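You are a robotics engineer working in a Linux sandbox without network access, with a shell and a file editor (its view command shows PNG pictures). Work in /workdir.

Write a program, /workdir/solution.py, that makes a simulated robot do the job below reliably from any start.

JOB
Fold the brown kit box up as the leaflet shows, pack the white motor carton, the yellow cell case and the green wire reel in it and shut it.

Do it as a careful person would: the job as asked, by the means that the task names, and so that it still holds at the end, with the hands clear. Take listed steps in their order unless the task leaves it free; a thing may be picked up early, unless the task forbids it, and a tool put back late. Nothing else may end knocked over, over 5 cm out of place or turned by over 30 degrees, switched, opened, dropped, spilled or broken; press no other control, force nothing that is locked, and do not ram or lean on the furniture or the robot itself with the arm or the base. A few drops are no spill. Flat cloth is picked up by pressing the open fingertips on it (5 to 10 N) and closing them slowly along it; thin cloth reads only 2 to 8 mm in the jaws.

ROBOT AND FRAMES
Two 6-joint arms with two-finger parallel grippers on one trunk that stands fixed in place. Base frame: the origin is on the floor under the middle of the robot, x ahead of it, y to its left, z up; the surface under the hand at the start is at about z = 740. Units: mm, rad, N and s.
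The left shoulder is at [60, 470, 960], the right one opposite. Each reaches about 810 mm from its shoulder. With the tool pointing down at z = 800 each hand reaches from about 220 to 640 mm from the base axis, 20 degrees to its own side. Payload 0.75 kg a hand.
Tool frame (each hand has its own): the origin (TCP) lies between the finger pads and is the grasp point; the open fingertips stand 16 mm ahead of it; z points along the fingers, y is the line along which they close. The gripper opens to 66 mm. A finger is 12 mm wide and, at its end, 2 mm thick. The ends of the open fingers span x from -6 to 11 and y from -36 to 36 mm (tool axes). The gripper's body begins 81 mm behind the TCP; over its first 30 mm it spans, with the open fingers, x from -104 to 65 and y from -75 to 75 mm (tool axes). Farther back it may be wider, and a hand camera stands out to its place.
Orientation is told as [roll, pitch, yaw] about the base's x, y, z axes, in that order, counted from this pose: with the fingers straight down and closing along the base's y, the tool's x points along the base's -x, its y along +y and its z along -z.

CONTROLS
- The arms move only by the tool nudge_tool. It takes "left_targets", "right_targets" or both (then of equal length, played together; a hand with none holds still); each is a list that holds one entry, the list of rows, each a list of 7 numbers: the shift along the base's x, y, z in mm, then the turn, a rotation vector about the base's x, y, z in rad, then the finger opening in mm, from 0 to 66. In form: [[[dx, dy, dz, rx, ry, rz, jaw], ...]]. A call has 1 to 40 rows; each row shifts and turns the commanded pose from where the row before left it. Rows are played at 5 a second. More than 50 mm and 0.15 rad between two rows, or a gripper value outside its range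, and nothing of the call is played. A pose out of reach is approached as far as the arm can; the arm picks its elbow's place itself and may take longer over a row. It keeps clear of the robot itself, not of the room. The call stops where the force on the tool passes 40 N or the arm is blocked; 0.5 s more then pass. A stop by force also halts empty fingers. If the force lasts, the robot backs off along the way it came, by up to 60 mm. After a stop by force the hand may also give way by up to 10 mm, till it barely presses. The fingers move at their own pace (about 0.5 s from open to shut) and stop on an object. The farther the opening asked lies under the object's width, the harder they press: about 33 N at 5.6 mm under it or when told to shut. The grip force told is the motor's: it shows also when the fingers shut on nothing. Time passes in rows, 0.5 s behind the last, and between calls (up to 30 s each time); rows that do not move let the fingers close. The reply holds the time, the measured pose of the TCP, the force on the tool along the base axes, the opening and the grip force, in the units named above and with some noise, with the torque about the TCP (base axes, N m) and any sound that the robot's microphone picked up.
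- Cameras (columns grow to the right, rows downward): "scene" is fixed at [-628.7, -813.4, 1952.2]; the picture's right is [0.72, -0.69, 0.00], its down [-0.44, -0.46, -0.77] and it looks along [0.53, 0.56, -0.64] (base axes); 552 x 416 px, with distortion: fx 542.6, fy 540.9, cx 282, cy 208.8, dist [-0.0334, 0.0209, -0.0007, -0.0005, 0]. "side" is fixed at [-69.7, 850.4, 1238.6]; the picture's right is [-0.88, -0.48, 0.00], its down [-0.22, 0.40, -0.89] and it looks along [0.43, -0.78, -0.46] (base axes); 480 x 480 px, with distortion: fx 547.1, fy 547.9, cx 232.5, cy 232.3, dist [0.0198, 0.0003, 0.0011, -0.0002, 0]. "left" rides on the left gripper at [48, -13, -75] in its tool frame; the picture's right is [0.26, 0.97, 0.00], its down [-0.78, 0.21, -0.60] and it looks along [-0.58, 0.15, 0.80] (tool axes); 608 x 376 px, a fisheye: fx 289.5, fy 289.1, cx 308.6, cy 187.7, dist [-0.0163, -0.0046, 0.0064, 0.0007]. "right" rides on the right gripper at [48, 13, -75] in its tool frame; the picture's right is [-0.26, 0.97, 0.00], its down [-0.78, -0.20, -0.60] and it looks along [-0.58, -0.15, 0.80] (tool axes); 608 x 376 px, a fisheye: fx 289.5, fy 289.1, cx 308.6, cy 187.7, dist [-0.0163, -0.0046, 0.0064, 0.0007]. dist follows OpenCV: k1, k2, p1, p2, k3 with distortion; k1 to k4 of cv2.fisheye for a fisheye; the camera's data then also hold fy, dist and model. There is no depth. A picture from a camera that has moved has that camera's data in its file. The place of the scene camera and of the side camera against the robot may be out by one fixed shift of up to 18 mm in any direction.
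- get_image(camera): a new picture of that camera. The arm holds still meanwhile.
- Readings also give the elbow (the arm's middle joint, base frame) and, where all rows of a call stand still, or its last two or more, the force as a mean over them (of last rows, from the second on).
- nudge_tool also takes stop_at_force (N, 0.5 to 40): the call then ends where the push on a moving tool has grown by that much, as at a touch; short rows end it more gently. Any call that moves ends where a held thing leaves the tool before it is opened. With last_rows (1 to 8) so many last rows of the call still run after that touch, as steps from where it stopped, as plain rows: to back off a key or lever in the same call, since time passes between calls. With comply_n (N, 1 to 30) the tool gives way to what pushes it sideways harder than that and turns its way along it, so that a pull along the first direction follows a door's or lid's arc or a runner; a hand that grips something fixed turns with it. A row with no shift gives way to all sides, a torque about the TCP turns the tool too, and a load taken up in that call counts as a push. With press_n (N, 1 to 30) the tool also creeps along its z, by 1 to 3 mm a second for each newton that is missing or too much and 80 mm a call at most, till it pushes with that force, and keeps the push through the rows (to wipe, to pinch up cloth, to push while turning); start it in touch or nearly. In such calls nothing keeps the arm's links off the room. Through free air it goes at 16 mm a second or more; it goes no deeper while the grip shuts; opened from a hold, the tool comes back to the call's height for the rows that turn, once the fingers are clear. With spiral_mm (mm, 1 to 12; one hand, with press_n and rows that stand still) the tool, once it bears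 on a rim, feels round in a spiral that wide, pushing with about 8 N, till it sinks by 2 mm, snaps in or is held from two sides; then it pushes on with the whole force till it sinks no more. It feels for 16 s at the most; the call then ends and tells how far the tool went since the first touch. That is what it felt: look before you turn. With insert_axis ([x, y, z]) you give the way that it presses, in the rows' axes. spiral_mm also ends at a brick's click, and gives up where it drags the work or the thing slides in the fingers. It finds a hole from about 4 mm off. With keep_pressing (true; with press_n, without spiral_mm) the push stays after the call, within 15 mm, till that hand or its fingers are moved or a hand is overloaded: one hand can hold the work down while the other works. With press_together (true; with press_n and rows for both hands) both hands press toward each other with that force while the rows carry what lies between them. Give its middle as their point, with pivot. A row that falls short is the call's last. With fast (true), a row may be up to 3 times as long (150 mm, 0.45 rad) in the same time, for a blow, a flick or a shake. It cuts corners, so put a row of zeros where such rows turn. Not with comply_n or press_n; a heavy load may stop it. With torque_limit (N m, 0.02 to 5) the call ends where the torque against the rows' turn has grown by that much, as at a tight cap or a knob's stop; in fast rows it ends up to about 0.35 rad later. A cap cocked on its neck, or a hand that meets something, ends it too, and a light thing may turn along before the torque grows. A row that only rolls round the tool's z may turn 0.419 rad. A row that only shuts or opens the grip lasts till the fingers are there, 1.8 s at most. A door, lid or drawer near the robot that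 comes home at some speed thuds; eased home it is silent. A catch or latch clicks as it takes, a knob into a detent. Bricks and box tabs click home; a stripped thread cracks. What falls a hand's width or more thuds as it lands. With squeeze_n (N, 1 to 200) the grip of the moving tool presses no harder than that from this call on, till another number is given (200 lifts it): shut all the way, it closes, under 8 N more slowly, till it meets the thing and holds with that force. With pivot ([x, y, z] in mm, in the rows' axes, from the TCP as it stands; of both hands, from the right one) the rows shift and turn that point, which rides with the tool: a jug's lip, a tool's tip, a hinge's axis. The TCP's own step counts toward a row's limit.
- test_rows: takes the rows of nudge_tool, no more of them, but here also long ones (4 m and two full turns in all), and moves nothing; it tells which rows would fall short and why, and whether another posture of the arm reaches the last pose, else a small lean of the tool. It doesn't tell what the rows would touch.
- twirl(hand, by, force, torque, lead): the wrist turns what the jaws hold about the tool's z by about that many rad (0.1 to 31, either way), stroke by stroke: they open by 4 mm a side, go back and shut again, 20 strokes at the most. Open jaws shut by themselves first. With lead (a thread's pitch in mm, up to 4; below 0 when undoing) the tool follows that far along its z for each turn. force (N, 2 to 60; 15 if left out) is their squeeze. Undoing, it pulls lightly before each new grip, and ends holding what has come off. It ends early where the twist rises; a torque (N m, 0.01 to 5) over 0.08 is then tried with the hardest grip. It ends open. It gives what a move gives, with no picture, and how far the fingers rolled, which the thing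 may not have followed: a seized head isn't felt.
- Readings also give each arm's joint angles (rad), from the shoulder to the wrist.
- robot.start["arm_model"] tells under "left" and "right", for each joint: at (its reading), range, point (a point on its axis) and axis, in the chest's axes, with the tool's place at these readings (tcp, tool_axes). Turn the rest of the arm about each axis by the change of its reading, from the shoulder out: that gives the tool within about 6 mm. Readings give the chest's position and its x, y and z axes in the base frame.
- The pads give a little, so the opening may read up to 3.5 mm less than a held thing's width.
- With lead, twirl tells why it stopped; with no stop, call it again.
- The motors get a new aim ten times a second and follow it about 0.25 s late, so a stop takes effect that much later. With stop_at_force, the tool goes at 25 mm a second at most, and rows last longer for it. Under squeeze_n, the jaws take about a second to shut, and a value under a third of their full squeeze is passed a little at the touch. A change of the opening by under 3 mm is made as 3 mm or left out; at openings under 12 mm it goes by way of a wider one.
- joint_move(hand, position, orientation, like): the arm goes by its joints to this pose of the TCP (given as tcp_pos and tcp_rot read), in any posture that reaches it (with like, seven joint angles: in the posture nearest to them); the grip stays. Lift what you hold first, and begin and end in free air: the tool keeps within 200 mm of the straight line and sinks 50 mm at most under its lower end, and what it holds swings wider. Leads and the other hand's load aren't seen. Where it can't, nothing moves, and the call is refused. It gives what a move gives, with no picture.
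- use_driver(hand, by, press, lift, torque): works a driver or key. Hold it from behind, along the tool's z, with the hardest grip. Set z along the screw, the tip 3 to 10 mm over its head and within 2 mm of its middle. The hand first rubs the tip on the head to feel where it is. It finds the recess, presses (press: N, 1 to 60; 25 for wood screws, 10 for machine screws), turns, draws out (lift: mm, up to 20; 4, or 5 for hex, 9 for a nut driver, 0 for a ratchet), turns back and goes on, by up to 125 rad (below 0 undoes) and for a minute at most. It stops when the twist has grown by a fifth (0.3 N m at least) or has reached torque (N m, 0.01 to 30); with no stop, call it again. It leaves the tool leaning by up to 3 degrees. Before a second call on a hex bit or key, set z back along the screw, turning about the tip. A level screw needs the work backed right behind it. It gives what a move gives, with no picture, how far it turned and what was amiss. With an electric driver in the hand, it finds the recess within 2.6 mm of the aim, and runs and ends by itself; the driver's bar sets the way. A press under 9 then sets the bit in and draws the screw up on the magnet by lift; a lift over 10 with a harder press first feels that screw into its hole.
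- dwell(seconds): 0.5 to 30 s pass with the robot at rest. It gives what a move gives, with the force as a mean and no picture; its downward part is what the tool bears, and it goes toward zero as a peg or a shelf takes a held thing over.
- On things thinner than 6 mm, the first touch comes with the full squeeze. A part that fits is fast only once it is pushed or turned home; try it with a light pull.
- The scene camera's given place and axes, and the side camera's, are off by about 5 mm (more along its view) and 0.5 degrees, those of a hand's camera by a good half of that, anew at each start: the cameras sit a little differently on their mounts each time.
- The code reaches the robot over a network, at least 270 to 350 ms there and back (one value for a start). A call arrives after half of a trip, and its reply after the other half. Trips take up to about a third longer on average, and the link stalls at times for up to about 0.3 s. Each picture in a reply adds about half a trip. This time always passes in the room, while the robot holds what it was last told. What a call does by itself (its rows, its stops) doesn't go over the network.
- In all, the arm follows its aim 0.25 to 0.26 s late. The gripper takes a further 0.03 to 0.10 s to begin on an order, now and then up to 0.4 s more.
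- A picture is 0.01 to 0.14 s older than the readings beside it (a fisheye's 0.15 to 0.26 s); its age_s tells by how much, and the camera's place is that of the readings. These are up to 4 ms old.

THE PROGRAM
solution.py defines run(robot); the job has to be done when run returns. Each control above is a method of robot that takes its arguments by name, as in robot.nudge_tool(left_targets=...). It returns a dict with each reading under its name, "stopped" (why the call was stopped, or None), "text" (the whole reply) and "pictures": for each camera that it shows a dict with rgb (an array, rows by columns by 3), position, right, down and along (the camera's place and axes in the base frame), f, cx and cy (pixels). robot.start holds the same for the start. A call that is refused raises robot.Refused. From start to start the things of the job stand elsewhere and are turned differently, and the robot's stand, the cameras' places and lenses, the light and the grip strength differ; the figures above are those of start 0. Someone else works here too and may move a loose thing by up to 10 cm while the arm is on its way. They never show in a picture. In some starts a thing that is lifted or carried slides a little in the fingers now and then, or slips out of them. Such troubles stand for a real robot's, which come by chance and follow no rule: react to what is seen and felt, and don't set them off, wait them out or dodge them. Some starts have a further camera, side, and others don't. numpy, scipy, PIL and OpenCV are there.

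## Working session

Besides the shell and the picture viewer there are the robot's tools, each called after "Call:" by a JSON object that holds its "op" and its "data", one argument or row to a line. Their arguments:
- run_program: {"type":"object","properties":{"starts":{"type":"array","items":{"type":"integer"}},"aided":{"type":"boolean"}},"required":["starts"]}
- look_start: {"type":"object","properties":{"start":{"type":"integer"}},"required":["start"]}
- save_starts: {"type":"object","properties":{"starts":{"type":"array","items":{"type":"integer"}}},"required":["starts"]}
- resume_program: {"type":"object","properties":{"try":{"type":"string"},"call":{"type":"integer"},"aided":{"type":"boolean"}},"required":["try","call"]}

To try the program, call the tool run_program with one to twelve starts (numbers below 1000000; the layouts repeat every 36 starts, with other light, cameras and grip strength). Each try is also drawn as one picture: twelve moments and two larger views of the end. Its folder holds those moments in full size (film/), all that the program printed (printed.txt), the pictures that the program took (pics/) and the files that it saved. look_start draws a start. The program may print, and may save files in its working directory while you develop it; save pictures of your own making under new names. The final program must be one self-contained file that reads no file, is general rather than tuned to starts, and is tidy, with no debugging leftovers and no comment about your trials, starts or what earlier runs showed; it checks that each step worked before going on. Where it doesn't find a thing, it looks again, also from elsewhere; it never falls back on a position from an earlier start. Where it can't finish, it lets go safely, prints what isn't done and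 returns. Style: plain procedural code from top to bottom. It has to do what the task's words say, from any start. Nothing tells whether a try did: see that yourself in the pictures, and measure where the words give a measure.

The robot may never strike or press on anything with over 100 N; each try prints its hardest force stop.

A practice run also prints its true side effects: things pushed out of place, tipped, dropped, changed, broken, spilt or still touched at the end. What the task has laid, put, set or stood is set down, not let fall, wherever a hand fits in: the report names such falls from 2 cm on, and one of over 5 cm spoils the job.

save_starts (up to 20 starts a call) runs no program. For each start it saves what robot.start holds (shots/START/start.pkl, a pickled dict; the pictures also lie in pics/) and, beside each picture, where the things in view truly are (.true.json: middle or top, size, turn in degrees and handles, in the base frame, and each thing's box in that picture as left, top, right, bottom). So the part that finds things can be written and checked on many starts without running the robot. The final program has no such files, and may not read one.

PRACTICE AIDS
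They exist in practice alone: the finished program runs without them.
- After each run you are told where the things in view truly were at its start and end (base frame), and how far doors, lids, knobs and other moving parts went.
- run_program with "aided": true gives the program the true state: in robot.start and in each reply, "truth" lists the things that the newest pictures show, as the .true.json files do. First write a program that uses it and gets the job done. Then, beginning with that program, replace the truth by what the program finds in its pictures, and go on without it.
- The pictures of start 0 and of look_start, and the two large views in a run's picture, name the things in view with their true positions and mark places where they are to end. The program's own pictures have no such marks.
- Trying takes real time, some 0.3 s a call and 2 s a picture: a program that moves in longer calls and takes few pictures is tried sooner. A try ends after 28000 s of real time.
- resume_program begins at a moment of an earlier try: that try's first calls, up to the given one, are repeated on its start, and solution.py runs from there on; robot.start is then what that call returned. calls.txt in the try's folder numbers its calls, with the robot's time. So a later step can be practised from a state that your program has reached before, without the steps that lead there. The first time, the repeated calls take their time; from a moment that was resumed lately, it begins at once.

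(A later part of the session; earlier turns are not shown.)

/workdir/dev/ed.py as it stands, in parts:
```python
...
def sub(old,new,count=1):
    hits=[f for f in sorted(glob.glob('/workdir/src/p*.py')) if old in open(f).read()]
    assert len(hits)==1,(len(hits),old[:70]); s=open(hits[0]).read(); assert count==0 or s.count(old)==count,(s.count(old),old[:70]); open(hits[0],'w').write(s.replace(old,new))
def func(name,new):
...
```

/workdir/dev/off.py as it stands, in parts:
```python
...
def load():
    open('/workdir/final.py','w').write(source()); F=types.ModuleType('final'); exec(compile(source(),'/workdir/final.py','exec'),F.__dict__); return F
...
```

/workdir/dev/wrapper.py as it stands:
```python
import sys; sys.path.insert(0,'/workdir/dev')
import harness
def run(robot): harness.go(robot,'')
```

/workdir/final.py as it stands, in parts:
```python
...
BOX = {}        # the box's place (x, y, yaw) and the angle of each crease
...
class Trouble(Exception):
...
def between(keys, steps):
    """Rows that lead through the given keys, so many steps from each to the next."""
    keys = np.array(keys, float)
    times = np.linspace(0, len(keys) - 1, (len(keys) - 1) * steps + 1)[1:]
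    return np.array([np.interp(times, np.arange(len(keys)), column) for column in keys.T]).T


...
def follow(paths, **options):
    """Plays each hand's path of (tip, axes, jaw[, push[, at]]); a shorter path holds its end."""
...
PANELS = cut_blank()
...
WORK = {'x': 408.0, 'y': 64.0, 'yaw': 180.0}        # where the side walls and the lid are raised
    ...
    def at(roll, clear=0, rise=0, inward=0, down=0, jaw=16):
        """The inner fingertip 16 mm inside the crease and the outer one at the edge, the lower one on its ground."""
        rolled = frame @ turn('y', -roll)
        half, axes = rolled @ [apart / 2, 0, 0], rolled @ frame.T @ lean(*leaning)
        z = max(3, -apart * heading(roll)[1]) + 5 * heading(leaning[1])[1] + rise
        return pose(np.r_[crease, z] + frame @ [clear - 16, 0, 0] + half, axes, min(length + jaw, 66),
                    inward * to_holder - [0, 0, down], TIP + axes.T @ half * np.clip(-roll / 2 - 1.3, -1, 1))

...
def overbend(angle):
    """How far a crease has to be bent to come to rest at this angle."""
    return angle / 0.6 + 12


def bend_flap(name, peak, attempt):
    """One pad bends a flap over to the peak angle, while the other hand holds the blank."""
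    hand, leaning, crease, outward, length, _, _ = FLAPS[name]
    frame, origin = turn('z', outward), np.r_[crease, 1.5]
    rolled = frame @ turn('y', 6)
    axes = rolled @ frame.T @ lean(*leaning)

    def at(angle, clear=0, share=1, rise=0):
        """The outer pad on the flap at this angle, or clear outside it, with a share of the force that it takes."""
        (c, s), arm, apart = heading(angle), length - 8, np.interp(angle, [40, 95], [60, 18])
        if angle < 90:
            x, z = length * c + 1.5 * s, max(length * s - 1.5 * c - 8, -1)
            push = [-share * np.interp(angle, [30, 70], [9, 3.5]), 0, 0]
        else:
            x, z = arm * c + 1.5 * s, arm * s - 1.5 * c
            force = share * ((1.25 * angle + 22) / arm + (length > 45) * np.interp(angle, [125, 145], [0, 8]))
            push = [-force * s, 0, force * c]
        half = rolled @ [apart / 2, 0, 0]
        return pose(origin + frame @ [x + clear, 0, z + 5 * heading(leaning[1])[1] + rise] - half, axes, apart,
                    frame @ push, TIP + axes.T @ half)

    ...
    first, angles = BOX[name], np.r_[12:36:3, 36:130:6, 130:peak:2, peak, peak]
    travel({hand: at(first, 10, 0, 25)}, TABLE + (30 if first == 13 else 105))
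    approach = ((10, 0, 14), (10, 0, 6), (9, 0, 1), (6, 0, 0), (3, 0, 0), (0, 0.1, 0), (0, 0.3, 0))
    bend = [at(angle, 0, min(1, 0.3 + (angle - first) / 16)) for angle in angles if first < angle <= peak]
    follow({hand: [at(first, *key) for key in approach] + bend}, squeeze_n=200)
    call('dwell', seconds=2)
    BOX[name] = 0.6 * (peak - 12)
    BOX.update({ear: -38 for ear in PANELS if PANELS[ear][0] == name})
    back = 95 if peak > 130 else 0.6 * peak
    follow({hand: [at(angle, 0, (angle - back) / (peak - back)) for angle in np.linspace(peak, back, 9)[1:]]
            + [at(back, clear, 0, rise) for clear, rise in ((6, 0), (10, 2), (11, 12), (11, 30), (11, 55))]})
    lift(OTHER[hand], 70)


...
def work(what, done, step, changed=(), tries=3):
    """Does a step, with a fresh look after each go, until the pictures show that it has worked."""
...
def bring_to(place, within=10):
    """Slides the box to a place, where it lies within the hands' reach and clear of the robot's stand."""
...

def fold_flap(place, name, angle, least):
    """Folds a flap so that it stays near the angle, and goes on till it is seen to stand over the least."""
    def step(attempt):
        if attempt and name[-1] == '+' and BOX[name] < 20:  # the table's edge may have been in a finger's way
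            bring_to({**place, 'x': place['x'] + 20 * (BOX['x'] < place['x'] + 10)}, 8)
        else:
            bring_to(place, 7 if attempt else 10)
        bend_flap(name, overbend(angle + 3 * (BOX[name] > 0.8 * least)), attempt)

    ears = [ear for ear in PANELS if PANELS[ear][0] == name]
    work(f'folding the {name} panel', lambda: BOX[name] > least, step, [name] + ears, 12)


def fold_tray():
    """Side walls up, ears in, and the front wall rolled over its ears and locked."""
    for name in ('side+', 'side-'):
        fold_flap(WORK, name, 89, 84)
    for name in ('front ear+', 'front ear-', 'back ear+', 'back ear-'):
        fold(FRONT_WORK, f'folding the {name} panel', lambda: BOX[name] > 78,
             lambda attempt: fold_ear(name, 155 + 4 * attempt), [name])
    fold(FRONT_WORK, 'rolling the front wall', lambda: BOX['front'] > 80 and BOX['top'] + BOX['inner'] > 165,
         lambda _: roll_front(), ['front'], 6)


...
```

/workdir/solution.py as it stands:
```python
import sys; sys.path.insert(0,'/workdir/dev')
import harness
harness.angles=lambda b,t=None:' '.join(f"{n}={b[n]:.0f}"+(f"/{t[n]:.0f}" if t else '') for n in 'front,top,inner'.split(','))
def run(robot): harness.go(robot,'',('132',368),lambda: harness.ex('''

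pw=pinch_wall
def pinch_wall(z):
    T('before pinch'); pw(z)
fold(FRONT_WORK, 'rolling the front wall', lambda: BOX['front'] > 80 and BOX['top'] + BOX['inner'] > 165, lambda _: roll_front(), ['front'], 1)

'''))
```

```bash
cd /workdir; cat > /tmp/e.py <<'E'
from ed import *
sub('''def bend_flap(name, peak, attempt):
    """One pad bends a flap over to the peak angle, while the other hand holds the blank."""''','''def bend_side(name, peak, attempt):
    """One pad bends a side wall over to the peak angle, while the other hand holds the blank."""''')
sub("The outer pad on the flap at this angle","The outer pad on the wall at this angle")
sub("(length > 45) * np.interp","np.interp")
sub("""    back = 95 if peak > 130 else 0.6 * peak
    follow({hand: [at(angle, 0, (angle - back) / (peak - back)) for angle in np.linspace(peak, back, 9)[1:]]
            + [at(back, clear, 0, rise)""","""    follow({hand: [at(angle, 0, (angle - 95) / (peak - 95)) for angle in np.linspace(peak, 95, 9)[1:]]
            + [at(95, clear, 0, rise)""")
func('fold_flap','''def fold_side(name):
    """Folds a side wall up, and goes on till it is seen to stand upright."""
    def step(attempt):
        if attempt and name == 'side+' and BOX[name] < 20:  # the table's edge may have been in a finger's way
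            bring_to({**WORK, 'x': WORK['x'] + 20 * (BOX['x'] < WORK['x'] + 10)}, 8)
        else:
            bring_to(WORK, 7 if attempt else 10)
        bend_side(name, overbend(92 if BOX[name] > 67 else 89), attempt)

    ears = [ear for ear in PANELS if PANELS[ear][0] == name]
    work(f'folding the {name} panel', lambda: BOX[name] > 84, step, [name] + ears, 12)
''')
sub("        fold_flap(WORK, name, 89, 84)","        fold_side(name)")
E
cd dev; PYTHONPATH=. python /tmp/e.py; python -c "import off; off.load()"; cd ..; grep -n "fold_flap\|bend_flap" final.py dev/dry*.py; cat src/p7_pack.py; sed -n '/def fold_side/,/def fold_lid/p' final.py | head -40
```

```text
dev/dry2.py:13:    a=[x.f_locals.get('name','') for x,_ in traceback.walk_stack(sys._getframe()) if x.f_code.co_name in('bend_flap','fold_ear','carry','fold_wing')]
dev/dry3.py:13:    a=[x.f_locals.get('name','') for x,_ in traceback.walk_stack(sys._getframe()) if x.f_code.co_name in('bend_flap','fold_ear','carry','fold_wing')]

# ---------------------------------------------------------------- the items

def spot_item(views, name):
    """Notes where an item lies, if one of the views shows it clearly."""
    place, score = max((find_item(view, name) for view in views), key=lambda found: found[1])
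    if score > 1.5:
        ITEM[name] = place
    return score > 1.5


def search_item(name):
    """Looks over the table for an item from one place after another."""
    places = (380, 380, 0, 0), (520, 380, 0, 18), (420, 400, 50, 10), (420, 200, 0, 5), (560, 250, -30, 25)
    for x, y, toward, tilt in places:
        if spot_item(both_pictures({hand: (x, y * SIDE[hand]) for hand in SIDE}, toward, tilt, 360), name):
            return
    raise Trouble(f'the {name} was not found')


def grasp_plan(name, hand, place, goal, headings):
    """The hand's axes at an item and at its goal, with the least lean and twist that the arm takes at both."""
    towards = range(-180, 180, 15) if name == 'wire reel' else (place[2], place[2] + 180)
    for skew in ((0,), (-20, 20), (-40, 40)):
        plans = []
        for tilt, aside, toward, roll, final in product(range(0, 41, 8), skew, towards, (0, 180), headings):
            ends = ((np.r_[place[:2], TABLE + 9], lean(toward + aside, tilt, roll + aside)),
                    (goal, lean(final + aside, tilt, roll + aside)))
            if all(comfortable(hand, tip + [0, 0, rise], axes) for tip, axes in ends for rise in (0, 80)):
                twists = [inverse(hand, tip - axes @ TIP, axes)[5] for tip, axes in ends]
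                plans.append((tilt + 5 * np.abs(twists).sum(), len(plans), ends[0][1], ends[1][1]))
        if plans:
            return min(plans)[2:]
    raise Trouble(f'the {name} is out of reach')


def carry(name, goal, headings):
    """Looks at an item from close by, takes it across its width and sets it down with the fingertips at the goal."""
    width = ITEMS[name][1]
    hand = 'left' if ITEM[name][1] > 0 else 'right'
    for _ in range(5):
        here, (grip, final) = np.r_[ITEM[name][:2], TABLE + 9], grasp_plan(name, hand, ITEM[name], goal, headings)
        travel({hand: (*eased(hand, here - 105 * grip[:, 2], grip), 66), OTHER[hand]: post(OTHER[hand])})
        place, score = find_item(take_picture(hand), name, here[:2], 140)
        if score < 1.3:
            search_item(name)
            continue
        ITEM[name] = place
        if np.linalg.norm(place[:2] - here[:2]) < 15:
            break
    else:
        raise Trouble(f'the {name} was not seen from close by')
    here, (grip, final) = np.r_[ITEM[name][:2], TABLE + 9], grasp_plan(name, hand, ITEM[name], goal, headings)
    travel({hand: (here + [0, 0, 50], grip, 66)}, TABLE + 59)
    follow({hand: [(here + [0, 0, z], grip, 66) for z in (35, 20, 8, 0, 0)] + [(here, grip, 0)] * 6}, squeeze_n=25)

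    def check_hold():
        if not width - 8 < gap(hand) < width + 4:
            ARM[hand]['load'] = None
            raise Trouble(f'the {name} is not in the fingers')

    check_hold()
    ARM[hand]['load'] = here, grip
    follow({hand: [(here + [0, 0, z], grip, 0) for z in (3, 8, 14, 14)]})
    check_hold()
    travel({hand: (goal + [0, 0, 62], final, 0)}, TABLE + 74)
    check_hold()
    follow({hand: [(goal + [0, 0, z], final, 0) for z in (45, 25, 10, 3, 0)] + [(goal, final, 0, (0, 0, -3))] * 2})
    ARM[hand]['load'] = None
    follow({hand: [(goal + [0, 0, z], final, min(66, width + 9)) for z in (0, 0, 0, 12, 35, 60, 90)]}, squeeze_n=200)
    ITEM[name] = np.r_[goal[:2], np.degrees(np.arctan2(final[1, 1], final[0, 1])) + 90]


def in_the_way(place):
    """Whether an item here would meet the blank on its way to the work place, or a hand that folds it there."""
    def near(box, margin, front_margin):
        x, y, _ = local(np.r_[place[:2], TABLE], box)
        return np.hypot(max(abs(x) - 136, 0), max(y - 354, -196 - front_margin - y, 0)) < 43 + margin

    return near(WORK, 30, 25) or any(near(box, 8, 0) for box in poses_between(BOX, WORK, 20) + [BOX, FRONT_WORK])


def free_spot(name, views):
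    """The nearest place out of the way where the pictures show bare table."""
    def bare(spot):
        disc = table_points(spot[0] + np.arange(-56, 57, 8), spot[1] + np.arange(-56, 57, 8))
        disc = disc[np.linalg.norm(disc[..., :2] - spot, axis=-1) < 60]
        own = np.linalg.norm(disc[:, :2] - ITEM[name][:2], axis=1) < 70
        brown = np.max([sample(mask, project(view, disc)) for view, mask in zip(views, masks)], 0)
        return (own | (brown > 0.5)).all()

    side, masks = np.sign(ITEM[name][1]), [filtered(view)['brown'] for view in views]
    spots = [np.array([x, side * y], float) for x in range(300, 601, 15) for y in range(340, 561, 15)]
    for spot in sorted(spots, key=lambda spot: np.linalg.norm(spot - ITEM[name][:2])):
        apart = min(np.linalg.norm(spot - ITEM[other][:2]) for other in ITEMS if other != name)
        if apart > 105 and not any(in_the_way(spot + [0, dy]) for dy in (-12, 12)) and bare(spot):
            return spot
    raise Trouble(f'there is no free place for the {name}')


def clear_the_way(views):
    """Finds the items and sets those aside that lie where the blank is to be folded."""
    for name in ITEMS:
        if not spot_item(views, name):
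            search_item(name)
    for name in reversed(ITEMS):
        work(f'moving the {name} aside', lambda: not in_the_way(ITEM[name]),
             lambda attempt: carry(name, np.r_[free_spot(name, views), TABLE + 9], (-30, 0, 30)))


def unpacked():
    """The items that do not lie flat on the box's bottom, clear of its walls."""
    travel({'left': watching('left', world([0, 35, 0]), 0, -9, 340)})
    view, loose = take_picture('left'), []
    for name, (length, width, _) in ITEMS.items():
        place, score = find_item(view, name, world([0, 0, 0])[:2], 110, TABLE + 3)
        if score > 1.3:
            ITEM[name] = place
        c, s = np.abs(heading(place[2] - BOX['yaw']))
        size = np.array([width, width] if name == 'wire reel' else [length * c + width * s, length * s + width * c])
        if score <= 1.5 or (np.abs(local(np.r_[place[:2], TABLE])[:2] - [0, 7]) + size / 2 > 80).any():
            loose.append(name)
    return loose


def pack():
    """Sets the items side by side in the tray, looking into it after each."""
    left_to_right = sorted(('motor carton', 'cell case'), key=lambda name: -ITEM[name][1])
    slots = dict(zip(left_to_right + ['wire reel'], ((32, -21, 12), (-31, -21, 12), (0, 52, 12))))
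    loose = list(ITEMS)
    for _ in range(8):
        try:
            bring_to(TRAY)
            carry(loose[0], world(slots[loose[0]]), (BOX['yaw'] - 90,))
        except Trouble as why:
            print(f'packing the {loose[0]}: {why}')
            let_go()
        look()
        loose = unpacked()
        if not loose:
            LINK['packed'] = True
            return travel({'left': post('left')})
    raise Trouble('not in the box: ' + ', '.join(loose))


# ---------------------------------------------------------------- shutting

def lower_lid():
    """Each hand forks a wing: the rear fingertip carries the lid over while the front one folds the wing in."""
    def fork(hand, back, lid, along, outside, x, toward, tilt, roll, squeeze=0):
        """The rear fingertip so far along the lid, outside it and to the side; the hand leans in from that side."""
        s = SIDE[hand]
        axes = turn('x', max(back + lid, 117) - 125) @ lean(90 + s * toward, tilt, s * roll)
        rear = on_lid(back, lid, along, outside) + [s * x, 0, 0]
        return pose(rear + 30 * s * axes[:, 1], axes, 60, (-s * squeeze, 0, 0))

    def both(keys, steps):
        follow({hand: [fork(hand, *key) for key in between(keys, steps)] for hand in SIDE}, squeeze_n=200)

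    back, lid = BOX['back'] - 2, min(BOX['lid'] - 2, 30)
    start = back, lid, 135, 13, 120, 82, 63, -94
    if BOX['lid'] < 33:
        rise = [(back, lid, 135, 13, 70, 82, 63, -94), (58, 22, 125, 13, 70, 94, 49, -88),
                (75, 25, 108, 6, 68, 108, 41, -86), (86, 26, 94, 3, 64, 108, 41, -72)]
        over = [(90, 27, 90), (90, 56, 90)]
    else:   # a lid that has sprung open again leans further, so its wings have to go in sooner
        rise, over = [(back, 38, 120, 13, 70, 94, 49, -88)], [(55, 44, 90), (65, 42, 93), (90, 40, 93), (90, 56, 90)]
    for hand in SIDE:
        travel({hand: fork(hand, *start)}, 900)
    both([start, *rise, (*over[0], 3, 58, 108, 41, -68)], 4)
    both([(*over[0], 3, x, 108, 41, -68, squeeze) for x, squeeze in ((58, 0), (46, 1), (34, 3))], 4)
    both([(*key, 3, 34, 108, 41, -68, 3) for key in over], 12)
    BOX.update(back=90, lid=71)
    both([(90, 56, 90, 3, 34, 108, 41, -68), (90, 56, 90, 3, 50, 108, 41, -66),
          (90, 63, 102, 3, 54, 108, 41, -52), (90, 72, 115, 3, 54, 108, 41, -42),
          (90, 72, 115, 12, 62, 108, 41, -42), (90, 72, 115, 55, 85, 108, 41, -42)], 4)


def tuck_flap():
    """With one fingertip on the lid, the other pad steers the flap in behind the front wall; then it presses shut."""
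    def at(lid, outside=0, clear=0, force=0):
        """The jaws open as the lid levels out, lest they pinch its end and hold it up."""
        _, y, z = on_lid(90, lid, 173)
        jaw = 52 + 4 * (lid > 71) + 10 * (lid > 80)
        z += 4.8 + clear - (jaw - 1.5 - outside) / np.tan(np.radians(lid))
        return pose([42, y + jaw / 2 - 1.5 - outside, z], lean(180, 42), jaw, (0, 0, -force))

    lid = min(BOX['lid'], 73)
    travel({'left': at(lid, 22, 35)}, 900)
    follow({'left': [at(lid, *key) for key in between([(22, 35), (20, 3), (5, 3), (-2, 2)], 3)]
            + [at(angle, -2, 0, 2) for angle in np.r_[lid:73:2, 73:81, 80]]
            + [at(angle, outside, 0, 3) for angle, outside in ((81, 7), (82, 8), (84, 8), (86, 8), (88, 8), (90, 8))]
            + [at(90, 8, 0, force) for force in (5, 7, 7, 7)]})
    BOX['lid'] = 89
    follow({'left': [at(90, outside, clear) for outside, clear in ((8, 0), (8, 8), (12, 25), (20, 50), (20, 70))]})


def press_shut():
    """Presses the lid and then the front wall's top down; tells whether both lay as high as on a shut box."""
    def at(z, share=0):
        return world([40, y, z]), axes, 0, (0, 0, -force * share)

    axes, heights = eased('left', world([40, -86, 35]), turned(lean(180, 25, -90)))[1], []
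    for y, force in ((-62, 9), (-86, 24)):
        travel({'left': at(80)}, TABLE + 85)
        follow({'left': [at(70), at(62), at(56), at(54, 0.3), at(53, 0.6), at(53, 0.8)] + [at(53, 1)] * 3},
               squeeze_n=200)
        heights.append(fingertips('left')[2])
        follow({'left': [at(53, 0.5), at(54), at(62), at(80)]})
    return heights[0] < 58 and heights[1] > 46

def fold_side(name):
    """Folds a side wall up, and goes on till it is seen to stand upright."""
    def step(attempt):
        if attempt and name == 'side+' and BOX[name] < 20:  # the table's edge may have been in a finger's way
            bring_to({**WORK, 'x': WORK['x'] + 20 * (BOX['x'] < WORK['x'] + 10)}, 8)
        else:
            bring_to(WORK, 7 if attempt else 10)
        bend_side(name, overbend(92 if BOX[name] > 67 else 89), attempt)

    ears = [ear for ear in PANELS if PANELS[ear][0] == name]
    work(f'folding the {name} panel', lambda: BOX[name] > 84, step, [name] + ears, 12)


def fold_tray():
    """Side walls up, ears in, and the front wall rolled over its ears and locked."""
    for name in ('side+', 'side-'):
        fold_side(name)
    for name in ('front ear+', 'front ear-', 'back ear+', 'back ear-'):
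        fold(FRONT_WORK, f'folding the {name} panel', lambda: BOX[name] > 78,
             lambda attempt: fold_ear(name, 155 + 4 * attempt), [name])
    fold(FRONT_WORK, 'rolling the front wall', lambda: BOX['front'] > 80 and BOX['top'] + BOX['inner'] > 165,
         lambda _: roll_front(), ['front'], 6)


def fold_lid():
```

```bash
cd /workdir/dev; sed -i "s/'bend_flap'/'bend_side'/" dry2.py dry3.py; L=1 python dry.py 2>&1 | uniq -c | tail -5; cd ..; cp dev/wrapper.py solution.py; rm -rf dev/src_ctx24; cp -r src dev/src_ctx24
```

```text
      1 fold_wing 1189 ['box 8 right rail flap']
      1 fold_lid_flap 1214 ['box 0 left body flap']
      1 fold_lid_flap 1217 ['box 0 left eye flap']
      1 fold_wing 1189 ['box 9 right eye flap']
```

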